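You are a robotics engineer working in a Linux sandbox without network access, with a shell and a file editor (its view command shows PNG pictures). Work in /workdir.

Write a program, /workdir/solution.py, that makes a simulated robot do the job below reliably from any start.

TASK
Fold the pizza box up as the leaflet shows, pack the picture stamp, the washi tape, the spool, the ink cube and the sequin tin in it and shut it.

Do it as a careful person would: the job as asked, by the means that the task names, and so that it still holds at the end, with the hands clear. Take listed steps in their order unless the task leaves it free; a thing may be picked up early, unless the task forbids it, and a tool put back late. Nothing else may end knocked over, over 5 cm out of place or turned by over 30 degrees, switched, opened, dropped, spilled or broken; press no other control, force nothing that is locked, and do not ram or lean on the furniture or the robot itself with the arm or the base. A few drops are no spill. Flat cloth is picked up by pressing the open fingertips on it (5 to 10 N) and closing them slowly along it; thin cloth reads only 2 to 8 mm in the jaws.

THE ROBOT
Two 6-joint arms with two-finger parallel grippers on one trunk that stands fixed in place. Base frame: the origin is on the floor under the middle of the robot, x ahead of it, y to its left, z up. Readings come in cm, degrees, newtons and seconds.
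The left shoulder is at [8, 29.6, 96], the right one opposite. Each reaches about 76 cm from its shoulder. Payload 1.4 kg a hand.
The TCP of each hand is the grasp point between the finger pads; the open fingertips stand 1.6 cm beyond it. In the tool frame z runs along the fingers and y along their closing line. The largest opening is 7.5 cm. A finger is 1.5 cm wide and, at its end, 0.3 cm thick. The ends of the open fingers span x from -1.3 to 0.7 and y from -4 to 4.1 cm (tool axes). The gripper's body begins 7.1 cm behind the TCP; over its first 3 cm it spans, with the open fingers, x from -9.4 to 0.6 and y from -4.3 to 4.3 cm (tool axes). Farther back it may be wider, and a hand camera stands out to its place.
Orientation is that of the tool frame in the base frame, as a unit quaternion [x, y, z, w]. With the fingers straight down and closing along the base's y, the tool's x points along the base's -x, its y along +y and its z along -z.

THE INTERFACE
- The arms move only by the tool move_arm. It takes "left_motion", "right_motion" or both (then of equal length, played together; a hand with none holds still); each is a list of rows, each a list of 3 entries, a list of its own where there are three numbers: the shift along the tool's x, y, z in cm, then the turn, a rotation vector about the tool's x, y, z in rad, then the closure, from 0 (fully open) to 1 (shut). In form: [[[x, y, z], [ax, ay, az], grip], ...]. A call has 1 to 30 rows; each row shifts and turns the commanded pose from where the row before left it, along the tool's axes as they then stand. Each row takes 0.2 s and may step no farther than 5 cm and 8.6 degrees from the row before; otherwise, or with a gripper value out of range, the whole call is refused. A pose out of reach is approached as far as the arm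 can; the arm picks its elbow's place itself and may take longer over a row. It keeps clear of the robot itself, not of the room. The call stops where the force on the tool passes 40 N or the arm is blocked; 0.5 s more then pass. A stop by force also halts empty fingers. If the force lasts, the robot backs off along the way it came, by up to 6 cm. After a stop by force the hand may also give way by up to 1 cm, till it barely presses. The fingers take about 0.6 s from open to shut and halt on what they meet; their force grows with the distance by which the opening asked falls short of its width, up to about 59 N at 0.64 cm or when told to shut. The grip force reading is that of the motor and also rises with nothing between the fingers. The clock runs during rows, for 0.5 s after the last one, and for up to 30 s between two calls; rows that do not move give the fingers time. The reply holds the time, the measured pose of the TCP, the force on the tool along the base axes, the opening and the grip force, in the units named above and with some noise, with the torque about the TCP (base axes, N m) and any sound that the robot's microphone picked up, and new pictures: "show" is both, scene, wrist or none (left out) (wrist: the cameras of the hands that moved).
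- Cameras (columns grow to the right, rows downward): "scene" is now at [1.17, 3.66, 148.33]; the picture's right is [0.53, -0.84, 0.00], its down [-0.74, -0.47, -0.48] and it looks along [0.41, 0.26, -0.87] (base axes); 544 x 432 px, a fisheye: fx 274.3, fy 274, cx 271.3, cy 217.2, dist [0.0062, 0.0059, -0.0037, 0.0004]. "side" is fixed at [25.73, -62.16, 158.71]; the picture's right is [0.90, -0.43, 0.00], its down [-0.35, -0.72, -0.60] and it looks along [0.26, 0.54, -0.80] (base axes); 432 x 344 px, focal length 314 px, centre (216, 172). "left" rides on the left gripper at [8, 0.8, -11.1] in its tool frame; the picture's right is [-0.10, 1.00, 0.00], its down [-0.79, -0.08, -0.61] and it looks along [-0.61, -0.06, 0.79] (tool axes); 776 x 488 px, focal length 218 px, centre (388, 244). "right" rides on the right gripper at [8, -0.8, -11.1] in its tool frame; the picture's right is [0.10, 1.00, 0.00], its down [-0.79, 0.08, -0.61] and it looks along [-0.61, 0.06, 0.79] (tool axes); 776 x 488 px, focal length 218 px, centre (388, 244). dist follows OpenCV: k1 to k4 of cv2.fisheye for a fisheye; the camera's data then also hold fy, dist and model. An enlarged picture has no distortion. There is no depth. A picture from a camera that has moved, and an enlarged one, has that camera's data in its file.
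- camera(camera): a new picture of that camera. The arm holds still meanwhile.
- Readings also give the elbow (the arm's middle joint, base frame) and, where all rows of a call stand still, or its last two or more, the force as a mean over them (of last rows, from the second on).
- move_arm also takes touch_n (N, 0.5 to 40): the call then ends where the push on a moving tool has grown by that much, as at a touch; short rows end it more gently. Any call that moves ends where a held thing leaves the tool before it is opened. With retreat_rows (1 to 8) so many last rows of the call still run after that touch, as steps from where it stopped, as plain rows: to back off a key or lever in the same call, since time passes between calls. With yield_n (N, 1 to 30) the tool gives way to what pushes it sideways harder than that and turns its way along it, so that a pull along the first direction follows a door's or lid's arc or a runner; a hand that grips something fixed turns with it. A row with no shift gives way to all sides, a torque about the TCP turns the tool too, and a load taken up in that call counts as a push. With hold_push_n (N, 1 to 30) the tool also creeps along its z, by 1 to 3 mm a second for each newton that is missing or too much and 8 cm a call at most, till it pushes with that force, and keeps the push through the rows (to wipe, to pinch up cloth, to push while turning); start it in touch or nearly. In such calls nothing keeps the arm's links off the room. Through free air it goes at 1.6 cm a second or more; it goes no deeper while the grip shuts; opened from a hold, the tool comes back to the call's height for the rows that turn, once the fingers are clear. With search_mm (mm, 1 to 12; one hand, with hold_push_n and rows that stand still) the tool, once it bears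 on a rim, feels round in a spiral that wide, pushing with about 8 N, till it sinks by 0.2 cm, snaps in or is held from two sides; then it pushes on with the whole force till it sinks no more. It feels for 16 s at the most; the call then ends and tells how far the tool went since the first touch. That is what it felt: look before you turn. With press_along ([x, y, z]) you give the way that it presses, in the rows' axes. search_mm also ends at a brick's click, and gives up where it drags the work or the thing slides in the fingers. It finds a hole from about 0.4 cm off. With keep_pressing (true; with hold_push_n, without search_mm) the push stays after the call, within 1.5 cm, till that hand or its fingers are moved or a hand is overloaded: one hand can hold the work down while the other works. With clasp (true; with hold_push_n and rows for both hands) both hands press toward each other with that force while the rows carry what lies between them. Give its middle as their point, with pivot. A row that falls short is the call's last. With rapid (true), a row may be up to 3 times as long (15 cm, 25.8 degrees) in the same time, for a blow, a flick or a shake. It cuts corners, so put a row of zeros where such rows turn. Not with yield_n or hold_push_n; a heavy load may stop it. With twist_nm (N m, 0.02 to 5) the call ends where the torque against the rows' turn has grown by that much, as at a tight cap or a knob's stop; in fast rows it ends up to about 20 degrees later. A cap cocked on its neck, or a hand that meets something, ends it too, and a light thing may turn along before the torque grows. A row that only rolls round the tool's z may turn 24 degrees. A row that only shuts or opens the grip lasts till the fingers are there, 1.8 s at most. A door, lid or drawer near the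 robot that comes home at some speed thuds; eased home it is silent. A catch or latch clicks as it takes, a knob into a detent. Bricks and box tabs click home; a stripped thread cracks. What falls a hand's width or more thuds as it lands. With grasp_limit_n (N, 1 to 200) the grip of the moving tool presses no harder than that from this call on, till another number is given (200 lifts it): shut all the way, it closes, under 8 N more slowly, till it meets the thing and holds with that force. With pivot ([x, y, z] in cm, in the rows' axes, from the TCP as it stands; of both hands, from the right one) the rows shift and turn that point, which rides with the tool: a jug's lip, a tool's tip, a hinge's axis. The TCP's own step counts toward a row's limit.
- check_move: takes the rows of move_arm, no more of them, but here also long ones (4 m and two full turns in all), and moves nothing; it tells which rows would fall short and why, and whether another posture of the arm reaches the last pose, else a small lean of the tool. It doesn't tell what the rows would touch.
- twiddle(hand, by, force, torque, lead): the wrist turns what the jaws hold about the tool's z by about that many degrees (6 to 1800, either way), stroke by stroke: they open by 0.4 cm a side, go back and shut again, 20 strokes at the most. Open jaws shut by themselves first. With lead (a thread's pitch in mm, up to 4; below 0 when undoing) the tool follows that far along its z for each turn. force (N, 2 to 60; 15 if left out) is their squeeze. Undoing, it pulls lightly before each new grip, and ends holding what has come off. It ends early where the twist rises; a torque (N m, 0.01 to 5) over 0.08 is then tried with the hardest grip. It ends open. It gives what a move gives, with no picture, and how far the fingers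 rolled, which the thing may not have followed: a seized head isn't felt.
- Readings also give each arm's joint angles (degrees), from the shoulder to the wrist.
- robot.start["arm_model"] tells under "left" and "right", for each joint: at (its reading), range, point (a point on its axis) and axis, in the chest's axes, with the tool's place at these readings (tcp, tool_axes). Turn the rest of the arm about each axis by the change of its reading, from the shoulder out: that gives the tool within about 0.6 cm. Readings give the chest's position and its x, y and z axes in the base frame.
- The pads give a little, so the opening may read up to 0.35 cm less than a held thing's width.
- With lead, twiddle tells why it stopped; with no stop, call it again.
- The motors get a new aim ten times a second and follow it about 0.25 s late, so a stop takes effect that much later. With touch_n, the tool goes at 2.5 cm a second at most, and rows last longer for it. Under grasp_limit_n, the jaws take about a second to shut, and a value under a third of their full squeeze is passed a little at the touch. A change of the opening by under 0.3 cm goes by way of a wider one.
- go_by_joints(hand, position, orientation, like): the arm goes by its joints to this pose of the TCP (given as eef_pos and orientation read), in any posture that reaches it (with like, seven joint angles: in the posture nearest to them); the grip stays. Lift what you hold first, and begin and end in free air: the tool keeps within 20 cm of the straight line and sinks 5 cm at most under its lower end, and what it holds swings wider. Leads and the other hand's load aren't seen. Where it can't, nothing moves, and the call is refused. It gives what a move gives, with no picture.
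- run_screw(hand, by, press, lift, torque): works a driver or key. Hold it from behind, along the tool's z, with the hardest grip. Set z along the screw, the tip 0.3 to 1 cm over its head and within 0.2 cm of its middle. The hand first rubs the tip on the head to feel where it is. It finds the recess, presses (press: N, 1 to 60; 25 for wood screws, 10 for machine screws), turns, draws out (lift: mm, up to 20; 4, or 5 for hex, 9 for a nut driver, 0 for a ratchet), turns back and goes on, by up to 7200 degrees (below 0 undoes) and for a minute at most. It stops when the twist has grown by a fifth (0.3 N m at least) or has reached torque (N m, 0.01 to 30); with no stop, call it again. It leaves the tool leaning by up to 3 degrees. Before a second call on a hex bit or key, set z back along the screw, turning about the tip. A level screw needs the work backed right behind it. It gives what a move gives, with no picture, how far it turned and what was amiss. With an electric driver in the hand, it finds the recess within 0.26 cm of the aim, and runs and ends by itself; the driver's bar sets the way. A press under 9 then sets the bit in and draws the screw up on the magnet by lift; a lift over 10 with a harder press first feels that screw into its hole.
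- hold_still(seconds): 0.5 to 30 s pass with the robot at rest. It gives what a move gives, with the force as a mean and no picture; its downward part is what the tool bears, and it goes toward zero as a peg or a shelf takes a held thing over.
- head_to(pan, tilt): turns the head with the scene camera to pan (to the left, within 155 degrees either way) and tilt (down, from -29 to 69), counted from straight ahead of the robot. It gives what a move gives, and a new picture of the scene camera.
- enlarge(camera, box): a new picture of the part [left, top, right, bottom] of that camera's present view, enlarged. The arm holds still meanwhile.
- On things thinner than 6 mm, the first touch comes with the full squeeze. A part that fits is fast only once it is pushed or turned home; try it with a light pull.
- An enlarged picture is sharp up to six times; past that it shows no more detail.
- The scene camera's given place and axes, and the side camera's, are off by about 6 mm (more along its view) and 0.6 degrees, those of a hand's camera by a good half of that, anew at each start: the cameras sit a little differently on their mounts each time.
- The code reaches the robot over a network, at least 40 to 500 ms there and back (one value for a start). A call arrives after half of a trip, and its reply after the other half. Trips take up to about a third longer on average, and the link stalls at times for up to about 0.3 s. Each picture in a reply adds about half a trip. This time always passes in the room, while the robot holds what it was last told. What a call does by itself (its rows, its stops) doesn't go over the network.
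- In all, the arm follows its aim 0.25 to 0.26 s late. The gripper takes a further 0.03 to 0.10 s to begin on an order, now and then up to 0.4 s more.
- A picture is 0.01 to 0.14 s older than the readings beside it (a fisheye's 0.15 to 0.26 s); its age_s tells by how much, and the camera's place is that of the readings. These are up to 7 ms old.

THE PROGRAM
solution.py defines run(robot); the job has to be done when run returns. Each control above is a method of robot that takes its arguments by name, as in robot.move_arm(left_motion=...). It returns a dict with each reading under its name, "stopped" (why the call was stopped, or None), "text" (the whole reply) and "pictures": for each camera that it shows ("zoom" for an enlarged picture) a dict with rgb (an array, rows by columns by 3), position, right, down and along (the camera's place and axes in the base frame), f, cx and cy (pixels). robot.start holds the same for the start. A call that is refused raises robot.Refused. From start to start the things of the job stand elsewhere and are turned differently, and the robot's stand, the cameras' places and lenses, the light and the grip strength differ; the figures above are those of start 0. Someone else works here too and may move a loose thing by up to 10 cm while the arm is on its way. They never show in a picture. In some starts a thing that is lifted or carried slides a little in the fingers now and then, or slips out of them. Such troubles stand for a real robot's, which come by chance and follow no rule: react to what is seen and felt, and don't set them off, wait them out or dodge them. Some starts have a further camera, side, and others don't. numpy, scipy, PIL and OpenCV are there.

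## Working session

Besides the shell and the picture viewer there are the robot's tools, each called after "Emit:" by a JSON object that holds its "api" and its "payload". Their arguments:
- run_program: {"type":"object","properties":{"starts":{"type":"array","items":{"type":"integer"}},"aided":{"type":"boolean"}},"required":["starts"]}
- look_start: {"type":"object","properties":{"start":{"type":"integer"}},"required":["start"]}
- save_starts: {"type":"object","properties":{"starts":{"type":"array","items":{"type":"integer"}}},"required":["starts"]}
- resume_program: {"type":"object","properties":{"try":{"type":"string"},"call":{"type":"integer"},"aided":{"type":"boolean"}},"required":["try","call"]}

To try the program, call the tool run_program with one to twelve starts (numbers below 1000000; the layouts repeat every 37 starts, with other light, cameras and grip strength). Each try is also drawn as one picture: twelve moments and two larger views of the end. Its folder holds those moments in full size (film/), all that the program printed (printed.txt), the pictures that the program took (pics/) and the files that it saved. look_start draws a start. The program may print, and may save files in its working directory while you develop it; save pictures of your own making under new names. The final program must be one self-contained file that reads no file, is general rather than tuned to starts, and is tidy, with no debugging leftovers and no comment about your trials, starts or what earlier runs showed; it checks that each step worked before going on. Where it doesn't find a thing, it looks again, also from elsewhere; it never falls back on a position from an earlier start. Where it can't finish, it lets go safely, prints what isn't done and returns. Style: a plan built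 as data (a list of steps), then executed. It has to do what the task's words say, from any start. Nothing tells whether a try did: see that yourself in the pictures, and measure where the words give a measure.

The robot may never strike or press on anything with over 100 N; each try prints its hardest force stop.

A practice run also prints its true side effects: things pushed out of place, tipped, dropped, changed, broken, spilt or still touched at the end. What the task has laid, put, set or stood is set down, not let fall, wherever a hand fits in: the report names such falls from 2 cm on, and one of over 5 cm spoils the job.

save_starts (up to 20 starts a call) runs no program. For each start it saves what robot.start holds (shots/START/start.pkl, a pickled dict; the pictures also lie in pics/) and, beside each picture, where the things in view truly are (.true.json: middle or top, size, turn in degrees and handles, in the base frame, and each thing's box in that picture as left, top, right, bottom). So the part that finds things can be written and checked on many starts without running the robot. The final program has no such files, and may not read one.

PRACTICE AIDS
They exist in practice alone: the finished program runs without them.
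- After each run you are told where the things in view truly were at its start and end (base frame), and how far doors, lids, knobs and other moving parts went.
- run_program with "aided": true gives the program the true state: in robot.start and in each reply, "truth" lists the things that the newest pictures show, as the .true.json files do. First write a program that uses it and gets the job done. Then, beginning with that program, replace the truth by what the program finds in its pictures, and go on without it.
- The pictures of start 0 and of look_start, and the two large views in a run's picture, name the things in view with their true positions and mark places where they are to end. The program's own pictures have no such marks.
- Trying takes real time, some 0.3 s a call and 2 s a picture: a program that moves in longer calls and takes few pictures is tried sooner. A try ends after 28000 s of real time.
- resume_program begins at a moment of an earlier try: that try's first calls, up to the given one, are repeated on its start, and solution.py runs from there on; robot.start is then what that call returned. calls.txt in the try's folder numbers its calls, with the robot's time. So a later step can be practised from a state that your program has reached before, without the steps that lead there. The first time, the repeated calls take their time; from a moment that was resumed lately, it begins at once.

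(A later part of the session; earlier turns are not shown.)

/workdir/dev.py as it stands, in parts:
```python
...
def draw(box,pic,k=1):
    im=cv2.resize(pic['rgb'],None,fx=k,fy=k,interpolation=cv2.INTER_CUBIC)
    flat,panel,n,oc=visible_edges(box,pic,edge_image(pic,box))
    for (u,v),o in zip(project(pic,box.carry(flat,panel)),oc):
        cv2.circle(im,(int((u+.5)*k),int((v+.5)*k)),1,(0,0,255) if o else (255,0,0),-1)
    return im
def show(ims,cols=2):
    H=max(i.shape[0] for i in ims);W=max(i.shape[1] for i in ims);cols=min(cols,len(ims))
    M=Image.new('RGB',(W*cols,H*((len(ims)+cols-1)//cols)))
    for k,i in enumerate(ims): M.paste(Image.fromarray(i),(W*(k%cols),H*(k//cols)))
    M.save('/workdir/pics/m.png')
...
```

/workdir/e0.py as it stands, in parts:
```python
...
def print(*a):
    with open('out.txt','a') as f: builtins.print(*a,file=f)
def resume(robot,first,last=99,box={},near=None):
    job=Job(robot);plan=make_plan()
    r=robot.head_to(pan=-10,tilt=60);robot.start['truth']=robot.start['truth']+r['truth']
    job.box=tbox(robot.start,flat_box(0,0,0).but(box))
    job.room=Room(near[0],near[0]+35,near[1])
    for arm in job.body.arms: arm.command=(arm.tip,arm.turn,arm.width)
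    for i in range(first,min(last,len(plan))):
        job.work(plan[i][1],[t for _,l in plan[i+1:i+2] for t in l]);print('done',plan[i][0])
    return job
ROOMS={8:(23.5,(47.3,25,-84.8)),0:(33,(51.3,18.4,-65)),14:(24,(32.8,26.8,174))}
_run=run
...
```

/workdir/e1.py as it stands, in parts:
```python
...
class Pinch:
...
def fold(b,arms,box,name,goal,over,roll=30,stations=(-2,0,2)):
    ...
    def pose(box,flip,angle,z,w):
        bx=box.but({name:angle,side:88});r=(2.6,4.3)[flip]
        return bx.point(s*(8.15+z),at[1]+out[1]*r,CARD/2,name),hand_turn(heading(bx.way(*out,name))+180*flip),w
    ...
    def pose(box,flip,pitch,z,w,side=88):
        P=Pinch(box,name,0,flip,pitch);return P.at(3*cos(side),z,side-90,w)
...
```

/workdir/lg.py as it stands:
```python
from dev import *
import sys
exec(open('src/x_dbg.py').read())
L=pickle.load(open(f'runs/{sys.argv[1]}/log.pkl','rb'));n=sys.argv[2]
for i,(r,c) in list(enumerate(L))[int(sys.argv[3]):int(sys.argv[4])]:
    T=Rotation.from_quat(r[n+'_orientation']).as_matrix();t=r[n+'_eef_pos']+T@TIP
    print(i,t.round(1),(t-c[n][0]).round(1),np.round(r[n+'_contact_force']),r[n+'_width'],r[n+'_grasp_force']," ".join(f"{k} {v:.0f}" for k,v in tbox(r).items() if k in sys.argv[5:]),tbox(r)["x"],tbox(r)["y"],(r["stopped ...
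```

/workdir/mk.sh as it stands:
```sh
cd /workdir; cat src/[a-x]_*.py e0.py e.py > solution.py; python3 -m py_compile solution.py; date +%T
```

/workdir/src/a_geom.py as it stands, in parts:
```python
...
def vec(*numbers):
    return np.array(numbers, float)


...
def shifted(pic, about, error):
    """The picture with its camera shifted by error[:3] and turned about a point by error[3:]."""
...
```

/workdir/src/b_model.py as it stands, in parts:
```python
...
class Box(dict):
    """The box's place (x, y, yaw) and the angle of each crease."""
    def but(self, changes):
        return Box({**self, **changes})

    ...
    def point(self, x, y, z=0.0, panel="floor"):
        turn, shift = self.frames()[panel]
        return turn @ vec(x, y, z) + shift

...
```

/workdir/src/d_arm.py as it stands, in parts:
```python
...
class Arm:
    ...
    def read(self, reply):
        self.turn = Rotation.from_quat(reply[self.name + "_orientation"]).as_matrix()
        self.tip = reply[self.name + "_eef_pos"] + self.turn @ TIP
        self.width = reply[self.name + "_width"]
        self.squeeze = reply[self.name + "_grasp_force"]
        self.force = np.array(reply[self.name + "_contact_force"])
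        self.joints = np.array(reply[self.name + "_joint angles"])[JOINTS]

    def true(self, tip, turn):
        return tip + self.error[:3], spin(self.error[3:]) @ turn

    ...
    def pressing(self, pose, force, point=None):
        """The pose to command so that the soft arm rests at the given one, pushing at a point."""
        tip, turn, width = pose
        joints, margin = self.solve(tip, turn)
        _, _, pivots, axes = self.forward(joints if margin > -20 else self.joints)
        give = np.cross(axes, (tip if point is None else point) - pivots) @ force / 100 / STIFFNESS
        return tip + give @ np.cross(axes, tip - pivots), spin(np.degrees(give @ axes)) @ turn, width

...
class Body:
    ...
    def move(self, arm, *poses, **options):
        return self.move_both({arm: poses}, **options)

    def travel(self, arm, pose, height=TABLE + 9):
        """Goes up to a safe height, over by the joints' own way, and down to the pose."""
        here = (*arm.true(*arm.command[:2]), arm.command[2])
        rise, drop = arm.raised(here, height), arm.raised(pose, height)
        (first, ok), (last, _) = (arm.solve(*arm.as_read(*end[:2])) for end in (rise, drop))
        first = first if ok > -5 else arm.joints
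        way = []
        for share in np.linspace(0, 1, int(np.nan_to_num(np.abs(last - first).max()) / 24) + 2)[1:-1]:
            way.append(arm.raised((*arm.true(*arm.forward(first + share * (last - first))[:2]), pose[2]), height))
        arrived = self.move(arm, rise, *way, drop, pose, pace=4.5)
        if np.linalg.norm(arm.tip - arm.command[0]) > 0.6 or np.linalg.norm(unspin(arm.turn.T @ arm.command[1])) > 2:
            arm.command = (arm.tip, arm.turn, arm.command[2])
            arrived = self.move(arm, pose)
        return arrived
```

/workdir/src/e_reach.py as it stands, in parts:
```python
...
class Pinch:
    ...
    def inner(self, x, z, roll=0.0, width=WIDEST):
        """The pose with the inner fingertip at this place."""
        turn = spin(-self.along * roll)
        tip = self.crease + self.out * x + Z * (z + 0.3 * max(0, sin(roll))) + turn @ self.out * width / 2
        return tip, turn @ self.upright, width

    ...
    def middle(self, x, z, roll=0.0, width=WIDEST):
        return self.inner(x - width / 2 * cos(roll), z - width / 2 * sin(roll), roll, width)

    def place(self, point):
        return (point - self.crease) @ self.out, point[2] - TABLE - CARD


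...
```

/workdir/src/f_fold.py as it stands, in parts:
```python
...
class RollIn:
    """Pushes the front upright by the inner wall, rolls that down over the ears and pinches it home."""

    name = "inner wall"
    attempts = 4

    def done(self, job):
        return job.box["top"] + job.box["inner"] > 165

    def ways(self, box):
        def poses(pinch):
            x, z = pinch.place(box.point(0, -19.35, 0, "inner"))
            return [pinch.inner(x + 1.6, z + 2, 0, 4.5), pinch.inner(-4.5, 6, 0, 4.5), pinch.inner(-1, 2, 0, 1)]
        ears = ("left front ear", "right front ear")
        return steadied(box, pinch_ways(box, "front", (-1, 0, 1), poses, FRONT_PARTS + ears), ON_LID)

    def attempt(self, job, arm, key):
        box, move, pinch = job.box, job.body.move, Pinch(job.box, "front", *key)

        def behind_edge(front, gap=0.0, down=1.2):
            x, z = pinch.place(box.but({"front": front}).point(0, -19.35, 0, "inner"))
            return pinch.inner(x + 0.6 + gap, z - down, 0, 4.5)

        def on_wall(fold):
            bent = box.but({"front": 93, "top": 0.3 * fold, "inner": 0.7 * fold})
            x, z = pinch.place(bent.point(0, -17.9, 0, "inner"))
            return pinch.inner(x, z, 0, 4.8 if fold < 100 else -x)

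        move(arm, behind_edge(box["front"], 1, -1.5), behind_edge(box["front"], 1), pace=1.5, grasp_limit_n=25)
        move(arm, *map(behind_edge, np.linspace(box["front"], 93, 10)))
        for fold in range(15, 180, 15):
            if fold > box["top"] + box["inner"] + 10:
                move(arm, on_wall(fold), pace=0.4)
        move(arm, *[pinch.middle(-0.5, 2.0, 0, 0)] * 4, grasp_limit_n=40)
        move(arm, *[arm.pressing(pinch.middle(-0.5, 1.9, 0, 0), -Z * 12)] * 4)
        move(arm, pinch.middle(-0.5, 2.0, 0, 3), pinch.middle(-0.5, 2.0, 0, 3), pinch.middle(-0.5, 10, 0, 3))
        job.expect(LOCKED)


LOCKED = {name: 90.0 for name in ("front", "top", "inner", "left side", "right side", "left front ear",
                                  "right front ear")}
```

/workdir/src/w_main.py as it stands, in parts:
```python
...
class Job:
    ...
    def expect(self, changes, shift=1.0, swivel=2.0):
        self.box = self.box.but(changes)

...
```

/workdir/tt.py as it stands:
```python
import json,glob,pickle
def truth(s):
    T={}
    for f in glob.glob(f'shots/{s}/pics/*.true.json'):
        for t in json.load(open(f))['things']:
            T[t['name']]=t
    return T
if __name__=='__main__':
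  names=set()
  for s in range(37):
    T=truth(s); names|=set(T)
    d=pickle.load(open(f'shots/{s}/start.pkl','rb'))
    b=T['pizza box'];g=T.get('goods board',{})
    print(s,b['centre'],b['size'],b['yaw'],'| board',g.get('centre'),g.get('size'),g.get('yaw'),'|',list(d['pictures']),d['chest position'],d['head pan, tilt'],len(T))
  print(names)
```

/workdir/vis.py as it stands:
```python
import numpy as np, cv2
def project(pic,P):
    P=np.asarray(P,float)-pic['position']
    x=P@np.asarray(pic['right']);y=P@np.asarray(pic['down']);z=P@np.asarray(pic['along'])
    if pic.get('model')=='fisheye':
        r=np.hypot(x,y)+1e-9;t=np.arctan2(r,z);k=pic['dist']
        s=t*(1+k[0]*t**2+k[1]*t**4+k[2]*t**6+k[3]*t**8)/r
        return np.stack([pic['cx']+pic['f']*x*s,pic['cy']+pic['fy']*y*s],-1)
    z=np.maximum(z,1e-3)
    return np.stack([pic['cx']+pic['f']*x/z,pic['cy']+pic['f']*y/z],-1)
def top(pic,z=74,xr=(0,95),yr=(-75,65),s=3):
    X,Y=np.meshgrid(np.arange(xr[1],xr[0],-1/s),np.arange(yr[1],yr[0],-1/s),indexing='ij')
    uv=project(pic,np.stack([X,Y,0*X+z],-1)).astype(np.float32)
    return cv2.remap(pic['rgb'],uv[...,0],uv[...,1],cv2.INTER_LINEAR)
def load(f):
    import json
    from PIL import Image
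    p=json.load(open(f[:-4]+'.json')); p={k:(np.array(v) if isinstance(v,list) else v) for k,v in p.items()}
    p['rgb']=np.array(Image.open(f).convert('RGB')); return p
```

Emit:
{"api": "resume_program", "payload": {"try": "036_start8", "call": 100, "aided": true}}

```text
start 8: the program ran to its end; ended at 499 s after 151 calls; force stops 4, the hardest at 47 N; side effects: swap box lid is still touched; picture: runs/040_start8/film.png
truly, at the start (base frame, cm): pizza box middle [39.3, -10.4, 74.1], turned 179.0 degrees; picture stamp middle [46.9, 28.5, 75.9], turned -79.0 degrees; pizza box inside top [39.3, -10.6, 74.3], turned 179.0 degrees; washi tape middle [56.1, 29.5, 75.7], turned -85.0 degrees; spool middle [52.2, 21.7, 76.3], turned -85.0 degrees; ink cube middle [42.6, 20.6, 75.8], turned -94.0 degrees; sequin tin middle [37.8, 27.6, 75.9], turned -85.0 degrees; pizza box right side middle [28.6, -10.2, 74.1], turned to -0.0 degrees (shut 90.0, open 0.0); pizza box right front ear middle [28.9, 1.1, 74.1], turned to -0.0 degrees (shut 90.0, open 0.0); pizza box front wall middle [39.6, 0.8, 74.1], turned to -0.0 degrees (shut 90.0, open 0.0); pizza box wall top middle [39.6, 3.7, 74.1], turned to -0.0 degrees (shut 90.0, open 0.0); pizza box right back ear middle [28.4, -21.4, 74.1], turned to 0.0 degrees (shut 90.0, open 0.0); pizza box inner wall middle [39.7, 6.6, 74.1], turned to -0.0 degrees (shut 90.0, open 0.0); pizza box back wall middle [39.1, -21.6, 74.1], turned to -0.0 degrees (shut 90.0, open 0.0); pizza box left side middle [50.0, -10.6, 74.1], turned to -0.0 degrees (shut 90.0, open 0.0); pizza box left front ear middle [50.3, 0.6, 74.1], turned to -0.0 degrees (shut 90.0, open 0.0)
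truly, at the end (base frame, cm): pizza box middle [38.0, -0.4, 74.2], turned 169.0 degrees; picture stamp middle [46.9, 28.5, 75.9], turned -79.0 degrees; pizza box inside top [37.9, -0.5, 74.3], turned 169.0 degrees; washi tape middle [56.1, 29.5, 75.7], turned -85.0 degrees; spool middle [52.2, 21.7, 76.3], turned -85.0 degrees; ink cube middle [42.6, 20.7, 75.8], turned -94.0 degrees; sequin tin middle [37.8, 27.6, 75.9], turned -85.0 degrees; pizza box inner wall middle [40.2, 11.8, 79.0], turned to 70.3 degrees (shut 90.0, open 0.0); pizza box wall top middle [40.4, 12.9, 76.6], turned to 25.6 degrees (shut 90.0, open 0.0); pizza box front wall middle [40.0, 10.4, 75.2], turned to 25.4 degrees (shut 90.0, open 0.0); pizza box lid middle [33.9, -21.9, 74.1], turned to 0.5 degrees (shut 90.0, open 0.0); pizza box lid flap middle [32.0, -32.0, 74.2], turned to 1.1 degrees (shut 90.0, open 0.0); pizza box right front ear middle [34.0, 9.4, 77.1], turned to 78.9 degrees (shut 90.0, open 0.0); pizza box left front ear middle [45.3, 7.4, 77.2], turned to 76.1 degrees (shut 90.0, open 0.0); pizza box left lid wing middle [43.4, -24.0, 74.2], turned to 0.3 degrees (shut 90.0, open 0.0); pizza box right lid wing middle [24.3, -20.5, 74.2], turned to 0.2 degrees (shut 90.0, open 0.0)
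truly, parts that move: pizza box right side turns from 90 (shut) to 0 (open) degrees: -0 at the start, -0 to 90.2 on the way, 81.2 at the end; pizza box right front ear turns from 90 (shut) to 0 (open) degrees: -0 at the start, -0.6 to 137.7 on the way, 78.9 at the end; pizza box front wall turns from 90 (shut) to 0 (open) degrees: -0 at the start, -3.8 to 94.8 on the way, 25.4 at the end; pizza box wall top turns from 90 (shut) to 0 (open) degrees: -0 at the start, -0.1 to 56.8 on the way, 25.6 at the end; pizza box right back ear turns from 90 (shut) to 0 (open) degrees: 0 at the start, -0.6 to 137.2 on the way, 76.5 at the end; pizza box inner wall turns from 90 (shut) to 0 (open) degrees: -0 at the start, -0.1 to 125.8 on the way, 70.3 at the end; pizza box back wall turns from 90 (shut) to 0 (open) degrees: -0 at the start, -0.4 to 0.6 on the way, -0 at the end; pizza box left side turns from 90 (shut) to 0 (open) degrees: -0 at the start, -0 to 89 on the way, 80.6 at the end
```

```bash
cd /workdir && cat $(ls -dt runs/* | head -1)/out.txt
```

```text
 L0 c4/2 t229 l m0.9 x 38.8 y -10.9 yaw 180 Rside 80 Lside 81
 L2 c13/9 t251 r m0.9 Rbear 77
 L4 c21/15 t273 r m0.9 Lbear 76
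shift right (0, -1, 0) [ 39. -11. 180.] [ 37.  -5. 170.]
 L6 c31/23 t291 r m0.9 x 36.8 y -5.3 yaw 169
 L8 c40/30 t314 l m0.9 Rfear 77
 L10 c48/36 t335 l m0.8 Lfear 76
done turn the ears in
mount left [ 0.06  0.41 -0.08]
 L12 c62/47 t360 l m0.9 x 36.3 y -7.0 inner 8 Lfear 70
done lift the front edge
 L15 c74/56 t388 l m0.8 front 48 inner 11 Rfear 79 Lfear 76
done raise the front wall
  !! 72 stopped in row 3 (left hand): the force  []
  !! 73 stopped in row 4 (left hand): the force  []
  !! 75 stopped in row 2 (left hand): the force  []
 L18 c98/77 t419 l m0.7 x 38.9 y 1.7 front 90 top 14 inner 122 Rside 85 Rfear 90 Lside 85 Lfear 90
 L19 c101/79 t422 l m0.7 y 4.7 yaw 167 front 86 top 27 inner 97
 L20 c111/88 t438 l m0.7 y 5.9 yaw 169 front 42 inner 72 Rside 81 Rfear 79 Lside 81 Lfear 77
shift left (0, 1, 0) [ 38.   6. 169.] [ 38.  -0. 169.]
 L22 c122/97 t456 r m0.9 x 38.3 y 0.3
  !! 107 stopped in row 2 (left hand): the force  []
 L24 c137/110 t479 l m0.5 front 38 top 24 Rside 90 Lside 90
  !! 119 stopped in row 4 (left hand): the held t []
 L26 c151/122 t498 l m0.5 y -0.4 front 25
TROUBLE the inner wall did not come right in 4 attempts
```

```bash
cd /workdir; python3 lg.py 040_start8 left 55 80 front top inner "left side" "left front ear" "right front ear"| sed 's/left front ear/Le/;s/right front ear/Re/;s/left side/Ls/' | cut -c1-150; tail -3 runs/040_start8/calls.txt; cat > dv.py <<'EOF'
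from dev import *
import sys
D=pickle.load(open(f'runs/{sys.argv[1]}/data.pkl','rb'));ims=[]
for i in map(int,sys.argv[3:]):
    d=D[i];pic=dict(d['pic'],rgb=cv2.imdecode(d['pic']['rgb'],1))
    im=draw(Box(d['box']),shifted(pic,d['tip'],d['error'])) if sys.argv[2]=='1' else pic['rgb']
    ims.append(im[0:330,130:650])
show(ims,2)
EOF
python3 dv.py 040_start8 0 15 18 19 20
```

```text
55 [38.5  5.1 88.8] [ 0.1 -0.1 -0.2] [ 2. -2. -1.] 7.44 0.1 front 48 top 1 inner 11 Re 79 Ls 0 Le 76 36.3 -7.0 
56 [39.6 11.6 84.7] [-0.  -0.2  0.1] [ 7. -4. -1.] 4.82 0.0 front 48 top 1 inner 11 Re 79 Ls 0 Le 76 36.3 -7.0 
57 [40.7 11.9 85.4] [ 0.  -0.   0.1] [-4.  1.  0.] 4.51 0.0 front 48 top 1 inner 11 Re 79 Ls 0 Le 76 36.3 -7.0 
58 [40.7 12.  82.4] [-0.2 -0.2  0.2] [ 3. -1.  1.] 4.51 0.0 front 48 top 1 inner 11 Re 79 Ls 0 Le 76 36.3 -7.0 
59 [39.3  3.6 84.5] [-0.1  0.1  0.2] [-4.  4.  1.] 4.5 0.1 front 85 top 5 inner 16 Re 88 Ls 0 Le 88 36.3 -7.0 
60 [39.1  2.8 83.7] [0.  0.4 0.1] [-6.  6. -0.] 4.78 0.1 front 91 top 7 inner 17 Re 92 Ls 0 Le 92 36.3 -7.0 
61 [39.   2.1 83.4] [0.  0.5 0.3] [-2.  5.  2.] 4.78 0.2 front 92 top 11 inner 21 Re 95 Ls 0 Le 94 36.3 -7.0 
62 [38.8  1.6 82.7] [-0.1  0.6  0.4] [-3.  5.  3.] 4.77 0.0 front 94 top 14 inner 24 Re 108 Ls 0 Le 106 36.3 -7.0 
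63 [38.7  0.9 81.8] [-0.2  0.3  0.3] [-7.  8.  3.] 4.78 0.0 front 95 top 28 inner 26 Re 110 Ls 0 Le 107 36.3 -7.0 
64 [38.6  0.6 81.1] [-0.2  0.1  0.6] [1. 1. 8.] 4.78 0.2 front 95 top 33 inner 33 Re 109 Ls 0 Le 109 36.3 -7.0 
65 [38.5  0.1 80.6] [-0.3 -0.1  1. ] [-1.  3. 12.] 3.92 0.1 front 95 top 30 inner 43 Re 110 Ls 0 Le 110 36.3 -7.0 
66 [38.4  0.2 80.2] [-0.3 -0.2  1.4] [-1.  4. 20.] 4.04 0.0 front 95 top 26 inner 53 Re 110 Ls 0 Le 110 36.3 -7.0 
67 [38.3 -0.2 79.8] [-0.5 -0.8  1.7] [ 1.  2. 24.] 3.13 0.0 front 95 top 25 inner 57 Re 111 Ls 0 Le 111 36.3 -7.0 
68 [38.2  0.  79.5] [-0.6 -0.9  2. ] [ 4. -2. 28.] 2.6 8.8 front 94 top 29 inner 56 Re 111 Ls 0 Le 112 36.3 -7.0 
69 [38.2  0.5 79.1] [-0.7 -0.8  2. ] [ 1. -1. 28.] 1.73 5.8 front 94 top 33 inner 52 Re 112 Ls 0 Le 112 36.3 -7.0 
70 [38.3  0.9 79.1] [-0.7 -0.8  2. ] [ 1. -1. 28.] 0.0 7.3 front 94 top 43 inner 40 Re 114 Ls 0 Le 114 36.3 -7.0 
71 [38.4  0.6 79.8] [-0.7 -1.3  3.9] [ 3.  0. 14.] 0.0 0.1 front 93 top 46 inner 36 Re 109 Ls 0 Le 108 36.3 -7.0 stopped in row 3 (
72 [38.3  1.5 79.8] [-0.7 -0.2 -5.2] [ 2.  0. 13.] 2.99 0.1 front 92 top 45 inner 39 Re 104 Ls 0 Le 105 36.0 -7.5 stopped in row 4 (
73 [38.3  2.6 78.5] [-1.3 -2.5  1.4] [ 0. -4. 29.] 4.52 3.7 front 92 top 46 inner 46 Re 104 Ls 0 Le 104 35.9 -7.7 
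74 [37.9  1.7 79.2] [-1.7 -3.5  2.1] [ 1. -2.  8.] 4.89 0.6 front 90 top 46 inner 49 Re 95 Ls 0 Le 95 35.6 -7.8 stopped in row 2 (
75 [38.   2.5 78.4] [-1.6 -2.6  1.3] [-3. -5. 23.] 4.66 4.7 front 88 top 40 inner 84 Re 89 Ls 0 Le 89 35.6 -7.8 
76 [41.7  9.  75.9] [ 2.1  3.9 -1.2] [-7.  4.  2.] 4.18 34.0 front 90 top 14 inner 121 Re 90 Ls 85 Le 90 38.9 1.7 
77 [43.1 14.2 78.9] [ 2.2  3.3 -0. ] [ 2. -2.  0.] 4.54 3.8 front 87 top 27 inner 100 Re 89 Ls 85 Le 89 40.4 7.7 
78 [41.2 11.1 78.9] [ 0.2  0.2 -0. ] [-8.  4. -0.] 4.59 6.3 front 86 top 27 inner 97 Re 89 Ls 85 Le 89 38.5 4.7 
79 [40.6 13.1 79.6] [0.3 0.2 0.4] [-0.  0.  1.] 4.61 5.5 front 86 top 27 inner 97 Re 89 Ls 85 Le 89 37.7 6.6 
249 497.0 s move_arm
250 498.5 s move_arm
251 498.7 s camera
```

View /workdir/pics/m.png

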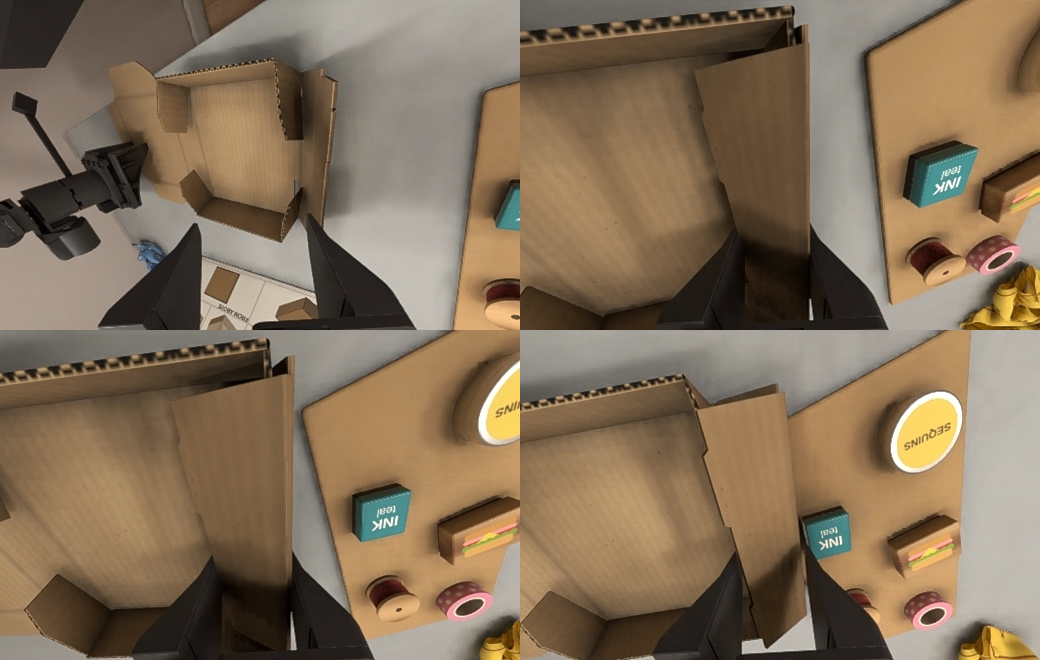

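```bash
cd /workdir; python3 - <<'EOF'
s=open('src/f_fold.py').read()
a=s.index('        def on_wall(fold):');b=s.index('        job.expect(LOCKED)')
s=s[:a]+'''        def on_wall(fold):
            front = np.interp(fold, (45, 70, 110, 130), (92, 85, 85, 89))
            bent = box.but({"front": front, "top": 0.35 * fold, "inner": 0.65 * fold})
            x, z = pinch.place(bent.point(0, -17.7, 0, "inner"))
            return pinch.inner(x, z, 0, 4.8 if fold < 100 else 0.3 - x)

        def follows():
            return np.linalg.norm(arm.tip - arm.command[0]) < 1.6

        move(arm, behind_edge(box["front"], 1, -1.5), behind_edge(box["front"], 1), pace=1.5, grasp_limit_n=25)
        move(arm, *map(behind_edge, np.linspace(box["front"], 90, 10)))
        folds = [fold for fold in range(15, 180, 10) if fold > box["top"] + box["inner"] + 10]
        if all(move(arm, on_wall(fold), pace=0.4) and follows() for fold in folds):
            move(arm, *[pinch.middle(-0.4, 2.2, 0, 0)] * 5, grasp_limit_n=40)
            move(arm, *[arm.pressing(pinch.middle(-0.4, 1.9, 0, 0), -Z * 12)] * 4)
        tip, turn = arm.true(arm.tip, arm.turn)
        move(arm, *[(tip, turn, 6.5)] * 4, (tip + 8 * Z, turn, 6.5))
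'''+s[b:]
open('src/f_fold.py','w').write(s)
EOF
cat > e.py <<'EOF'
def main(robot):
    resume(robot,4,5,near=ROOMS[8],box={'left side':81,'right side':81,'left back ear':76,'right back ear':76})
EOF
cat > lr.sh <<'EOF'
R=$(ls -t runs | head -1); cat runs/$R/out.txt; python3 lg.py $R $1 $2 $3 front top inner "left side" "right side" "left front ear" "right front ear"| sed 's/left front ear/Le/;s/right front ear/Re/;s/left side/Ls/;s/right side/Rs/;s/  */ /g' | cut -c1-140
EOF
sh mk.sh
```

```text
15:47:27
```

Emit:
{"api": "resume_program", "payload": {"try": "040_start8", "call": 173, "aided": true}}

```text
start 8: the program ran to its end; ended at 506 s after 91 calls; force stops 0; side effects: swap box inner is still touched; swap box lid is still touched; picture: runs/041_start8/film.png
truly, at the start (base frame, cm): pizza box middle [39.3, -10.4, 74.1], turned 179.0 degrees; picture stamp middle [46.9, 28.5, 75.9], turned -79.0 degrees; pizza box inside top [39.3, -10.6, 74.3], turned 179.0 degrees; washi tape middle [56.1, 29.5, 75.7], turned -85.0 degrees; spool middle [52.2, 21.7, 76.3], turned -85.0 degrees; ink cube middle [42.6, 20.6, 75.8], turned -94.0 degrees; sequin tin middle [37.8, 27.6, 75.9], turned -85.0 degrees; pizza box right side middle [28.6, -10.2, 74.1], turned to -0.0 degrees (shut 90.0, open 0.0); pizza box right front ear middle [28.9, 1.1, 74.1], turned to -0.0 degrees (shut 90.0, open 0.0); pizza box front wall middle [39.6, 0.8, 74.1], turned to -0.0 degrees (shut 90.0, open 0.0); pizza box wall top middle [39.6, 3.7, 74.1], turned to -0.0 degrees (shut 90.0, open 0.0); pizza box right back ear middle [28.4, -21.4, 74.1], turned to 0.0 degrees (shut 90.0, open 0.0); pizza box inner wall middle [39.7, 6.6, 74.1], turned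 to -0.0 degrees (shut 90.0, open 0.0); pizza box back wall middle [39.1, -21.6, 74.1], turned to -0.0 degrees (shut 90.0, open 0.0); pizza box left side middle [50.0, -10.6, 74.1], turned to -0.0 degrees (shut 90.0, open 0.0); pizza box left front ear middle [50.3, 0.6, 74.1], turned to -0.0 degrees (shut 90.0, open 0.0)
truly, at the end (base frame, cm): pizza box middle [36.3, -7.0, 74.2], turned 170.0 degrees; picture stamp middle [46.9, 28.5, 75.9], turned -79.0 degrees; pizza box inside top [36.3, -7.2, 74.3], turned 170.0 degrees; washi tape middle [56.1, 29.5, 75.7], turned -85.0 degrees; spool middle [52.2, 21.7, 76.3], turned -85.0 degrees; ink cube middle [42.6, 20.6, 75.8], turned -94.0 degrees; sequin tin middle [37.8, 27.6, 75.9], turned -85.0 degrees; pizza box inner wall middle [39.0, 7.7, 79.1], turned to 17.3 degrees (shut 90.0, open 0.0); pizza box wall top middle [38.8, 6.2, 76.8], turned to 12.6 degrees (shut 90.0, open 0.0); pizza box front wall middle [38.3, 3.7, 75.4], turned to 28.2 degrees (shut 90.0, open 0.0); pizza box lid middle [32.4, -28.6, 74.1], turned to 0.0 degrees (shut 90.0, open 0.0); pizza box lid flap middle [30.5, -38.7, 74.1], turned to 0.2 degrees (shut 90.0, open 0.0); pizza box right front ear middle [32.2, 2.8, 77.2], turned to 78.7 degrees (shut 90.0, open 0.0); pizza box left front ear middle [43.8, 0.8, 77.2], turned to 75.9 degrees (shut 90.0, open 0.0); pizza box left lid wing middle [41.8, -30.7, 74.1], turned to 0.2 degrees (shut 90.0, open 0.0); pizza box right lid wing middle [22.8, -27.2, 74.1], turned to 0.1 degrees (shut 90.0, open 0.0)
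truly, parts that move: pizza box right side turns from 90 (shut) to 0 (open) degrees: -0 at the start, -0 to 90.2 on the way, 78.2 at the end; pizza box right front ear turns from 90 (shut) to 0 (open) degrees: -0 at the start, -0.6 to 137.7 on the way, 78.7 at the end; pizza box front wall turns from 90 (shut) to 0 (open) degrees: -0 at the start, -3.8 to 95.2 on the way, 28.2 at the end; pizza box wall top turns from 90 (shut) to 0 (open) degrees: -0 at the start, -0.1 to 34.9 on the way, 12.6 at the end; pizza box right back ear turns from 90 (shut) to 0 (open) degrees: 0 at the start, -0.6 to 137.2 on the way, 77.2 at the end; pizza box inner wall turns from 90 (shut) to 0 (open) degrees: -0 at the start, -0.1 to 45.9 on the way, 17.3 at the end; pizza box back wall turns from 90 (shut) to 0 (open) degrees: -0 at the start, -0.4 to 0.6 on the way, -0 at the end; pizza box left side turns from 90 (shut) to 0 (open) degrees: -0 at the start, -0 to 89 on the way, 80.8 at the end
```

```bash
cd /workdir && sh lr.sh left 3 28
```

```text
 L0 c3/1 t391 r m0.7 x 36.3 y -7.0 yaw 170 front 48 inner 11 Rside 81 Rfear 79 Rbear 76 Lside 81 Lfear 76 Lbear 76
 L2 c23/19 t418 l m0.6 front 54 top 15 inner 20 Rside 90 Lside 90 Lfear 79
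 L4 c45/39 t447 l m0.6 front 33 Lfear 76
 L5 c47/40 t449 l m0.7 front 43 top 14 inner 18
 L6 c68/60 t476 l m0.6 front 28
 L7 c70/61 t479 l m0.7 front 42
 L8 c91/81 t506 l m0.6 front 28
TROUBLE the inner wall did not come right in 4 attempts
3 [39.2 11.5 82.7] [-0. -0.1 0.4] [-0. 0. 1.] 4.55 0.0 front 48 top 1 inner 11 Rs 0 Re 79 Ls 0 Le 76 36.3 -7.0 
4 [37.7 3.6 84.6] [-0.2 0.1 0.3] [-4. 5. 0.] 4.54 0.1 front 88 top 4 inner 14 Rs 0 Re 89 Ls 0 Le 89 36.3 -7.0 
5 [37.5 2.7 84. ] [-0.1 0.5 0.3] [ 3. -1. 2.] 4.79 0.1 front 91 top 8 inner 18 Rs 0 Re 92 Ls 0 Le 92 36.3 -7.0 
6 [37.5 2.3 83.9] [-0.1 0.6 0.5] [ 6. -2. 2.] 4.78 0.0 front 92 top 10 inner 20 Rs 0 Re 95 Ls 0 Le 94 36.3 -7.0 
7 [37.3 1.8 83.5] [-0.1 0.5 0.4] [-4. 5. 1.] 4.78 0.0 front 93 top 12 inner 23 Rs 0 Re 103 Ls 0 Le 101 36.3 -7.0 
8 [37.3 1.8 83.3] [-0.1 0.5 0.5] [0. 2. 3.] 4.78 0.1 front 94 top 12 inner 23 Rs 0 Re 104 Ls 0 Le 103 36.3 -7.0 
9 [37.2 1.9 82.9] [-0.2 0.6 0.5] [1. 1. 3.] 4.78 0.0 front 94 top 13 inner 24 Rs 0 Re 108 Ls 0 Le 105 36.3 -7.0 
10 [37.2 1.9 82.5] [-0.3 0.8 0.6] [0. 2. 4.] 4.78 0.1 front 95 top 14 inner 24 Rs 0 Re 111 Ls 0 Le 108 36.3 -7.0 
11 [37.1 1.6 82.1] [-0.3 0.6 0.7] [1. 2. 6.] 4.78 0.1 front 95 top 21 inner 26 Rs 0 Re 112 Ls 0 Le 109 36.3 -7.0 
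12 [37. 1.2 81.5] [-0.3 0.4 0.7] [1. 2. 5.] 4.79 0.1 front 95 top 31 inner 26 Rs 0 Re 112 Ls 0 Le 108 36.3 -7.0 
13 [36.9 0.6 81. ] [-0.4 0.4 0.8] [-5. 7. 6.] 3.47 0.1 front 95 top 35 inner 31 Rs 0 Re 111 Ls 0 Le 110 36.3 -7.0 
14 [36.9 0.5 80.7] [-0.4 0.4 1.1] [-2. 4. 12.] 3.47 0.0 front 95 top 35 inner 34 Rs 0 Re 112 Ls 0 Le 111 36.3 -7.0 
15 [36.9 0.5 80.4] [-0.4 0.3 1.5] [ 4. -2. 17.] 3.44 0.1 front 95 top 33 inner 41 Rs 0 Re 112 Ls 0 Le 112 36.3 -7.0 
16 [36.8 0.3 80.1] [-0.4 0. 1.7] [-1. 3. 22.] 3.1 0.0 front 95 top 33 inner 46 Rs 0 Re 113 Ls 0 Le 113 36.3 -7.0 
17 [37.1 0.6 88. ] [ 0.2 0.2 -0.1] [-2. 3. -3.] 6.48 0.1 front 54 top 15 inner 20 Rs 0 Re 79 Ls 0 Le 79 36.3 -7.0 
18 [38. 4.5 77.6] [-0. -0.1 0.4] [0. 0. 2.] 4.49 0.0 front 54 top 15 inner 20 Rs 0 Re 79 Ls 0 Le 79 36.3 -7.0 
19 [37.9 9.3 87.5] [-0.2 0.4 0.1] [ 2. -1. -2.] 4.49 0.0 front 54 top 15 inner 20 Rs 0 Re 79 Ls 0 Le 79 36.3 -7.0 
20 [38.2 9.2 84.7] [-0. 0.2 0.2] [-0. 0. 2.] 4.49 0.0 front 54 top 15 inner 20 Rs 0 Re 79 Ls 0 Le 79 36.3 -7.0 
21 [37. 2. 84.9] [0.1 0.2 0.3] [-5. 5. -0.] 4.49 0.0 front 54 top 15 inner 20 Rs 0 Re 79 Ls 0 Le 79 36.3 -7.0 
22 [36.9 1.7 83.9] [-0. 0.2 0.2] [-2. 2. -2.] 4.81 0.0 front 54 top 15 inner 20 Rs 0 Re 79 Ls 0 Le 79 36.3 -7.0 
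23 [36.8 1.7 83.6] [-0.1 0.2 0.2] [-4. 2. -0.] 4.81 0.1 front 54 top 15 inner 20 Rs 0 Re 79 Ls 0 Le 79 36.3 -7.0 
24 [36.8 1.6 83.2] [-0.1 0.2 0.3] [-3. 4. -0.] 4.81 0.1 front 54 top 15 inner 20 Rs 0 Re 79 Ls 0 Le 79 36.3 -7.0 
25 [36.8 1.3 82.6] [-0. 0. 0.2] [-3. 3. 1.] 4.81 0.1 front 54 top 15 inner 20 Rs 0 Re 79 Ls 0 Le 79 36.3 -7.0 
26 [36.9 1.2 82.2] [0.1 0.1 0.4] [-0. 1. 1.] 4.81 0.1 front 54 top 15 inner 20 Rs 0 Re 79 Ls 0 Le 79 36.3 -7.0 
27 [36.8 0.5 81.6] [0.1 0.1 0.4] [-4. 5. 0.] 3.44 0.0 front 54 top 15 inner 20 Rs 0 Re 79 Ls 0 Le 79 36.3 -7.0 
```

```bash
cd /workdir && python3 - <<'EOF'
s=open('src/f_fold.py').read()
a=s.index('        def on_wall(fold):');b=s.index('            move(arm, *[pinch.middle(-0.4, 2.2')
s=s[:a]+'''        def on_wall(front, fold):
            bent = box.but({"front": front, "top": 0.35 * fold, "inner": 0.65 * fold})
            x, z = pinch.place(bent.point(0, -17.7, 0, "inner"))
            return pinch.inner(x + 0.3 * (fold < 100), z, 0, 4.8 if fold < 100 else 0.3 - x)

        move(arm, behind_edge(box["front"], 1, -1.5), behind_edge(box["front"], 1), pace=1.5, grasp_limit_n=25)
        move(arm, *map(behind_edge, np.linspace(box["front"], 90, 10)))
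        stages = [stage for stage in self.STAGES if stage[1] > box["top"] + box["inner"] + 5]
        if all(job.body.nudge(arm, on_wall(*stage)) for stage in stages):
'''+s[b:]
s=s.replace('''    name = "inner wall"
    attempts = 4
''','''    name = "inner wall"
    attempts = 4
    # The angles of the front wall and of the fold. Past upright the wall levers the ears inward, so it is eased
    # back before the fold comes down on them.
    STAGES = [(95, 20), (95, 35), (95, 50), (95, 60), (86, 66), (85, 80), (86, 95), (86, 110), (88, 125), (89, 140),
              (89, 155), (89, 170)]
''')
open('src/f_fold.py','w').write(s)
s=open('src/d_arm.py').read()
s=s.replace('''    def travel(self''','''    def nudge(self, arm, pose):
        """A slow step that allows for how far the arm trails; tells whether it got near."""
        trail = np.clip(arm.tip - arm.command[0], -0.7, 0.7)
        moved = self.move(arm, (pose[0] - 0.8 * trail, *pose[1:]), pace=0.4)
        return moved and np.linalg.norm(arm.tip - arm.command[0]) < 1.8

    def travel(self''')
open('src/d_arm.py','w').write(s)
s=open('e0.py').read()
s=s.replace("    for arm in job.body.arms: arm.command=(arm.tip,arm.turn,arm.width)\n","    for arm in job.body.arms: arm.mount=vec(*near[2][arm.name])\n")
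s=s.replace("ROOMS={8:(23.5,(47.3,25,-84.8)),","ROOMS={8:(23.5,(47.3,25,-84.8),dict(right=(.28,-.09,-.42),left=(-.03,.48,-.08))),")
open('e0.py','w').write(s)
EOF
cat > e.py <<'EOF'
def main(robot):
    RollIn.attempts=1
    resume(robot,4,5,near=ROOMS[8],box={'left side':81,'right side':81,'left back ear':76,'right back ear':76})
EOF
sh mk.sh
```

```text
15:53:44
```

Emit:
{"api": "resume_program", "payload": {"try": "040_start8", "call": 173, "aided": true}}

```text
start 8: the program ran to its end; ended at 423 s after 25 calls; force stops 0; side effects: swap box inner is still touched; swap box lid is still touched; picture: runs/042_start8/film.png
truly, at the start (base frame, cm): pizza box middle [39.3, -10.4, 74.1], turned 179.0 degrees; picture stamp middle [46.9, 28.5, 75.9], turned -79.0 degrees; pizza box inside top [39.3, -10.6, 74.3], turned 179.0 degrees; washi tape middle [56.1, 29.5, 75.7], turned -85.0 degrees; spool middle [52.2, 21.7, 76.3], turned -85.0 degrees; ink cube middle [42.6, 20.6, 75.8], turned -94.0 degrees; sequin tin middle [37.8, 27.6, 75.9], turned -85.0 degrees; pizza box right side middle [28.6, -10.2, 74.1], turned to -0.0 degrees (shut 90.0, open 0.0); pizza box right front ear middle [28.9, 1.1, 74.1], turned to -0.0 degrees (shut 90.0, open 0.0); pizza box front wall middle [39.6, 0.8, 74.1], turned to -0.0 degrees (shut 90.0, open 0.0); pizza box wall top middle [39.6, 3.7, 74.1], turned to -0.0 degrees (shut 90.0, open 0.0); pizza box right back ear middle [28.4, -21.4, 74.1], turned to 0.0 degrees (shut 90.0, open 0.0); pizza box inner wall middle [39.7, 6.6, 74.1], turned to -0.0 degrees (shut 90.0, open 0.0); pizza box back wall middle [39.1, -21.6, 74.1], turned to -0.0 degrees (shut 90.0, open 0.0); pizza box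 left side middle [50.0, -10.6, 74.1], turned to -0.0 degrees (shut 90.0, open 0.0); pizza box left front ear middle [50.3, 0.6, 74.1], turned to -0.0 degrees (shut 90.0, open 0.0)
truly, at the end (base frame, cm): pizza box middle [36.3, -7.0, 74.2], turned 170.0 degrees; picture stamp middle [46.9, 28.5, 75.9], turned -79.0 degrees; pizza box inside top [36.3, -7.2, 74.3], turned 170.0 degrees; washi tape middle [56.1, 29.5, 75.7], turned -85.0 degrees; spool middle [52.2, 21.7, 76.3], turned -85.0 degrees; ink cube middle [42.6, 20.6, 75.8], turned -94.0 degrees; sequin tin middle [37.8, 27.6, 75.9], turned -85.0 degrees; pizza box wall top middle [38.8, 6.3, 76.5], turned to 0.4 degrees (shut 90.0, open 0.0); pizza box front wall middle [38.3, 3.8, 75.3], turned to 26.0 degrees (shut 90.0, open 0.0); pizza box inner wall middle [39.2, 8.6, 78.2], turned to 10.3 degrees (shut 90.0, open 0.0); pizza box lid middle [32.4, -28.6, 74.1], turned to 0.1 degrees (shut 90.0, open 0.0); pizza box lid flap middle [30.6, -38.7, 74.1], turned to 0.1 degrees (shut 90.0, open 0.0); pizza box right front ear middle [32.1, 2.8, 77.3], turned to 78.8 degrees (shut 90.0, open 0.0); pizza box left front ear middle [44.0, 0.8, 77.4], turned to 76.0 degrees (shut 90.0, open 0.0); pizza box left lid wing middle [41.9, -30.7, 74.1], turned to 0.1 degrees (shut 90.0, open 0.0); pizza box right lid wing middle [22.8, -27.2, 74.1], turned to 0.1 degrees (shut 90.0, open 0.0)
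truly, parts that move: pizza box right side turns from 90 (shut) to 0 (open) degrees: -0 at the start, -0 to -0 on the way, -0 at the end; pizza box right front ear turns from 90 (shut) to 0 (open) degrees: -0 at the start, -0 to 78.9 on the way, 78.8 at the end; pizza box front wall turns from 90 (shut) to 0 (open) degrees: -0 at the start, -0 to 48.3 on the way, 26 at the end; pizza box wall top turns from 90 (shut) to 0 (open) degrees: -0 at the start, -0 to 1.4 on the way, 0.4 at the end; pizza box right back ear turns from 90 (shut) to 0 (open) degrees: 0 at the start, 0 to 0 on the way, 0 at the end; pizza box inner wall turns from 90 (shut) to 0 (open) degrees: -0 at the start, -0 to 10.9 on the way, 10.3 at the end; pizza box back wall turns from 90 (shut) to 0 (open) degrees: -0 at the start, -0 to -0 on the way, -0 at the end; pizza box left side turns from 90 (shut) to 0 (open) degrees: -0 at the start, -0 to -0 on the way, -0 at the end
```

```bash
cd /workdir && sh lr.sh left 4 28
```

```text
 L0 c3/1 t391 r m0.7 x 36.3 y -7.0 yaw 170 front 48 inner 11 Rside 81 Rfear 79 Rbear 76 Lside 81 Lfear 76 Lbear 76
 L2 c25/21 t423 l m0.5 front 26 Rside 90 Lside 90
TROUBLE the inner wall did not come right in 1 attempts
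4 [37.8 4. 84.7] [-0.1 0. 0.2] [-5. 4. -1.] 4.53 0.2 front 48 top 1 inner 11 Rs 0 Re 79 Ls 0 Le 76 36.3 -7.0 
5 [37.8 2.9 83.9] [-0. 0. 0.3] [-2. 3. 0.] 4.84 0.0 front 48 top 1 inner 11 Rs 0 Re 79 Ls 0 Le 76 36.3 -7.0 
6 [37.6 2.1 83.4] [0. 0. 0.3] [-4. 4. -1.] 4.84 0.1 front 48 top 1 inner 11 Rs 0 Re 79 Ls 0 Le 76 36.3 -7.0 
7 [37.4 1.4 82.7] [-0.1 -0. 0.2] [-4. 4. -1.] 4.84 0.1 front 48 top 1 inner 11 Rs 0 Re 79 Ls 0 Le 76 36.3 -7.0 
8 [37.4 1.2 82.4] [-0. 0.1 0.4] [-6. 6. 0.] 4.84 0.0 front 48 top 1 inner 11 Rs 0 Re 79 Ls 0 Le 76 36.3 -7.0 
9 [37.5 2. 82.2] [-0.2 -0.1 0.1] [ 5. -5. 0.] 4.84 0.1 front 48 top 1 inner 11 Rs 0 Re 79 Ls 0 Le 76 36.3 -7.0 
10 [37.5 1.8 81.9] [-0.2 -0.1 0.2] [-2. 2. 0.] 4.84 0.0 front 48 top 1 inner 11 Rs 0 Re 79 Ls 0 Le 76 36.3 -7.0 
11 [37.5 1.6 81. ] [-0.1 0.1 0.4] [-2. 3. 2.] 4.84 0.0 front 48 top 1 inner 11 Rs 0 Re 79 Ls 0 Le 76 36.3 -7.0 
12 [37.3 0.6 79.9] [-0.2 -0. 0.3] [-4. 4. 1.] 3.51 0.1 front 48 top 1 inner 11 Rs 0 Re 79 Ls 0 Le 76 36.3 -7.0 
13 [37.3 0.7 79. ] [-0.2 -0. 0.2] [-0. -0. 1.] 3.43 0.1 front 48 top 1 inner 11 Rs 0 Re 79 Ls 0 Le 76 36.3 -7.0 
14 [37.4 0.9 78.2] [-0.1 -0.1 0.2] [ 0. -1. 1.] 2.97 0.1 front 48 top 1 inner 11 Rs 0 Re 79 Ls 0 Le 76 36.3 -7.0 
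15 [37.4 1.3 77.6] [-0.2 -0. 0.1] [ 7. -8. -2.] 2.28 0.0 front 48 top 1 inner 11 Rs 0 Re 79 Ls 0 Le 76 36.3 -7.0 
16 [37.5 1.6 77.3] [-0.2 -0. 0.1] [ 1. -2. 0.] 1.54 0.1 front 48 top 1 inner 11 Rs 0 Re 79 Ls 0 Le 76 36.3 -7.0 
17 [37.4 1.6 77.4] [-0.1 -0. 0.1] [ 2. -1. -2.] 0.03 40.3 front 48 top 1 inner 11 Rs 0 Re 79 Ls 0 Le 76 36.3 -7.0 
18 [37.6 1.8 76.3] [-0.1 -0.1 0.3] [ 5. -4. -1.] 0.03 40.8 front 48 top 1 inner 11 Rs 0 Re 79 Ls 0 Le 76 36.3 -7.0 
19 [37.2 1.8 84.5] [-0.3 -0.1 0.1] [ 1. 0. -2.] 6.43 0.0 front 38 top 1 inner 11 Rs 0 Re 79 Ls 0 Le 76 36.3 -7.0 
20 [37.7 5.2 77.3] [-0.4 0.1 0.1] [ 1. -2. 2.] 4.48 0.0 front 26 top 0 inner 10 Rs 0 Re 79 Ls 0 Le 76 36.3 -7.0 
```

```bash
cd /workdir && python3 dv.py 042_start8 1 0 1; python3 - <<'EOF'
import pickle,numpy as np
np.set_printoptions(precision=2,suppress=True)
for r,ii in (('042',(0,1)),('041',(0,1)),('040',range(7,17))):
    D=pickle.load(open(f'/workdir/runs/{r}_start8/data.pkl','rb'))
    for i in ii: print(r,i,D[i]['arm'],D[i]['tip'],D[i]['error'])
EOF
python3 lg.py 042_start8 left 0 5
```

```text
042 0 right [ 31.78 -33.66  80.74] [-0.01 -0.11 -0.07 -1.84 -1.32  1.15]
042 1 left [39.4  11.54 84.84] [ 0.22 -0.54 -0.87 -3.05 -1.17  2.62]
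041 0 right [ 31.79 -33.69  80.76] [-0.31 -0.15  0.35 -1.82 -1.3   1.18]
041 1 left [39.39 11.54 84.84] [ 0.31 -0.03 -0.81 -3.23 -1.18  2.66]
040 7 left [30.64  7.27 81.69] [-0.28 -0.5   0.25 -2.05 -1.73  2.46]
040 8 left [33.17  4.94 81.38] [-0.06 -0.13  0.05 -2.3  -1.73  2.47]
040 9 left [47.63  5.59 81.46] [-0.01 -0.39  0.25 -2.47 -2.81  2.51]
040 10 left [42.79  3.39 81.37] [ 0.14  0.02 -0.2  -2.33 -1.69  2.15]
040 11 left [39.46 10.74 78.36] [ 0.01 -0.45  0.19 -2.91 -2.    1.35]
040 12 left [39.66 10.99 78.18] [-0.24 -0.43  0.11 -2.79 -2.35  1.98]
040 13 right [ 31.78 -33.05  80.7 ] [-0.24 -0.12  0.39 -1.91 -1.02  1.25]
040 14 left [39.58 10.4  80.74] [-0.01 -0.02  0.21 -1.45 -1.58  2.53]
040 15 left [38.54  5.07 88.84] [-0.1  -0.21  0.06 -1.61 -1.15  2.4 ]
040 16 left [39.63 11.63 84.69] [-0.15 -0.5  -0.55 -2.47 -1.97  3.21]
0 [38.5  5.1 88.8] [0. 0. 0.] [ 1. -0. -1.] 7.47 0.0  36.3 -7.0 
1 [38.5  5.1 88.9] [0. 0. 0.] [ 1. -1. -1.] 7.47 0.1  36.3 -7.0 
2 [39.4 11.5 84.8] [-0.2 -0.   0.2] [-2.  1. -1.] 4.53 0.0  36.3 -7.0 
3 [39.2 12.  82.7] [-0.1 -0.1  0.3] [-0.  1.  2.] 4.53 0.1  36.3 -7.0 
4 [37.8  4.  84.7] [-0.1  0.   0.2] [-5.  4. -1.] 4.53 0.2  36.3 -7.0 
```

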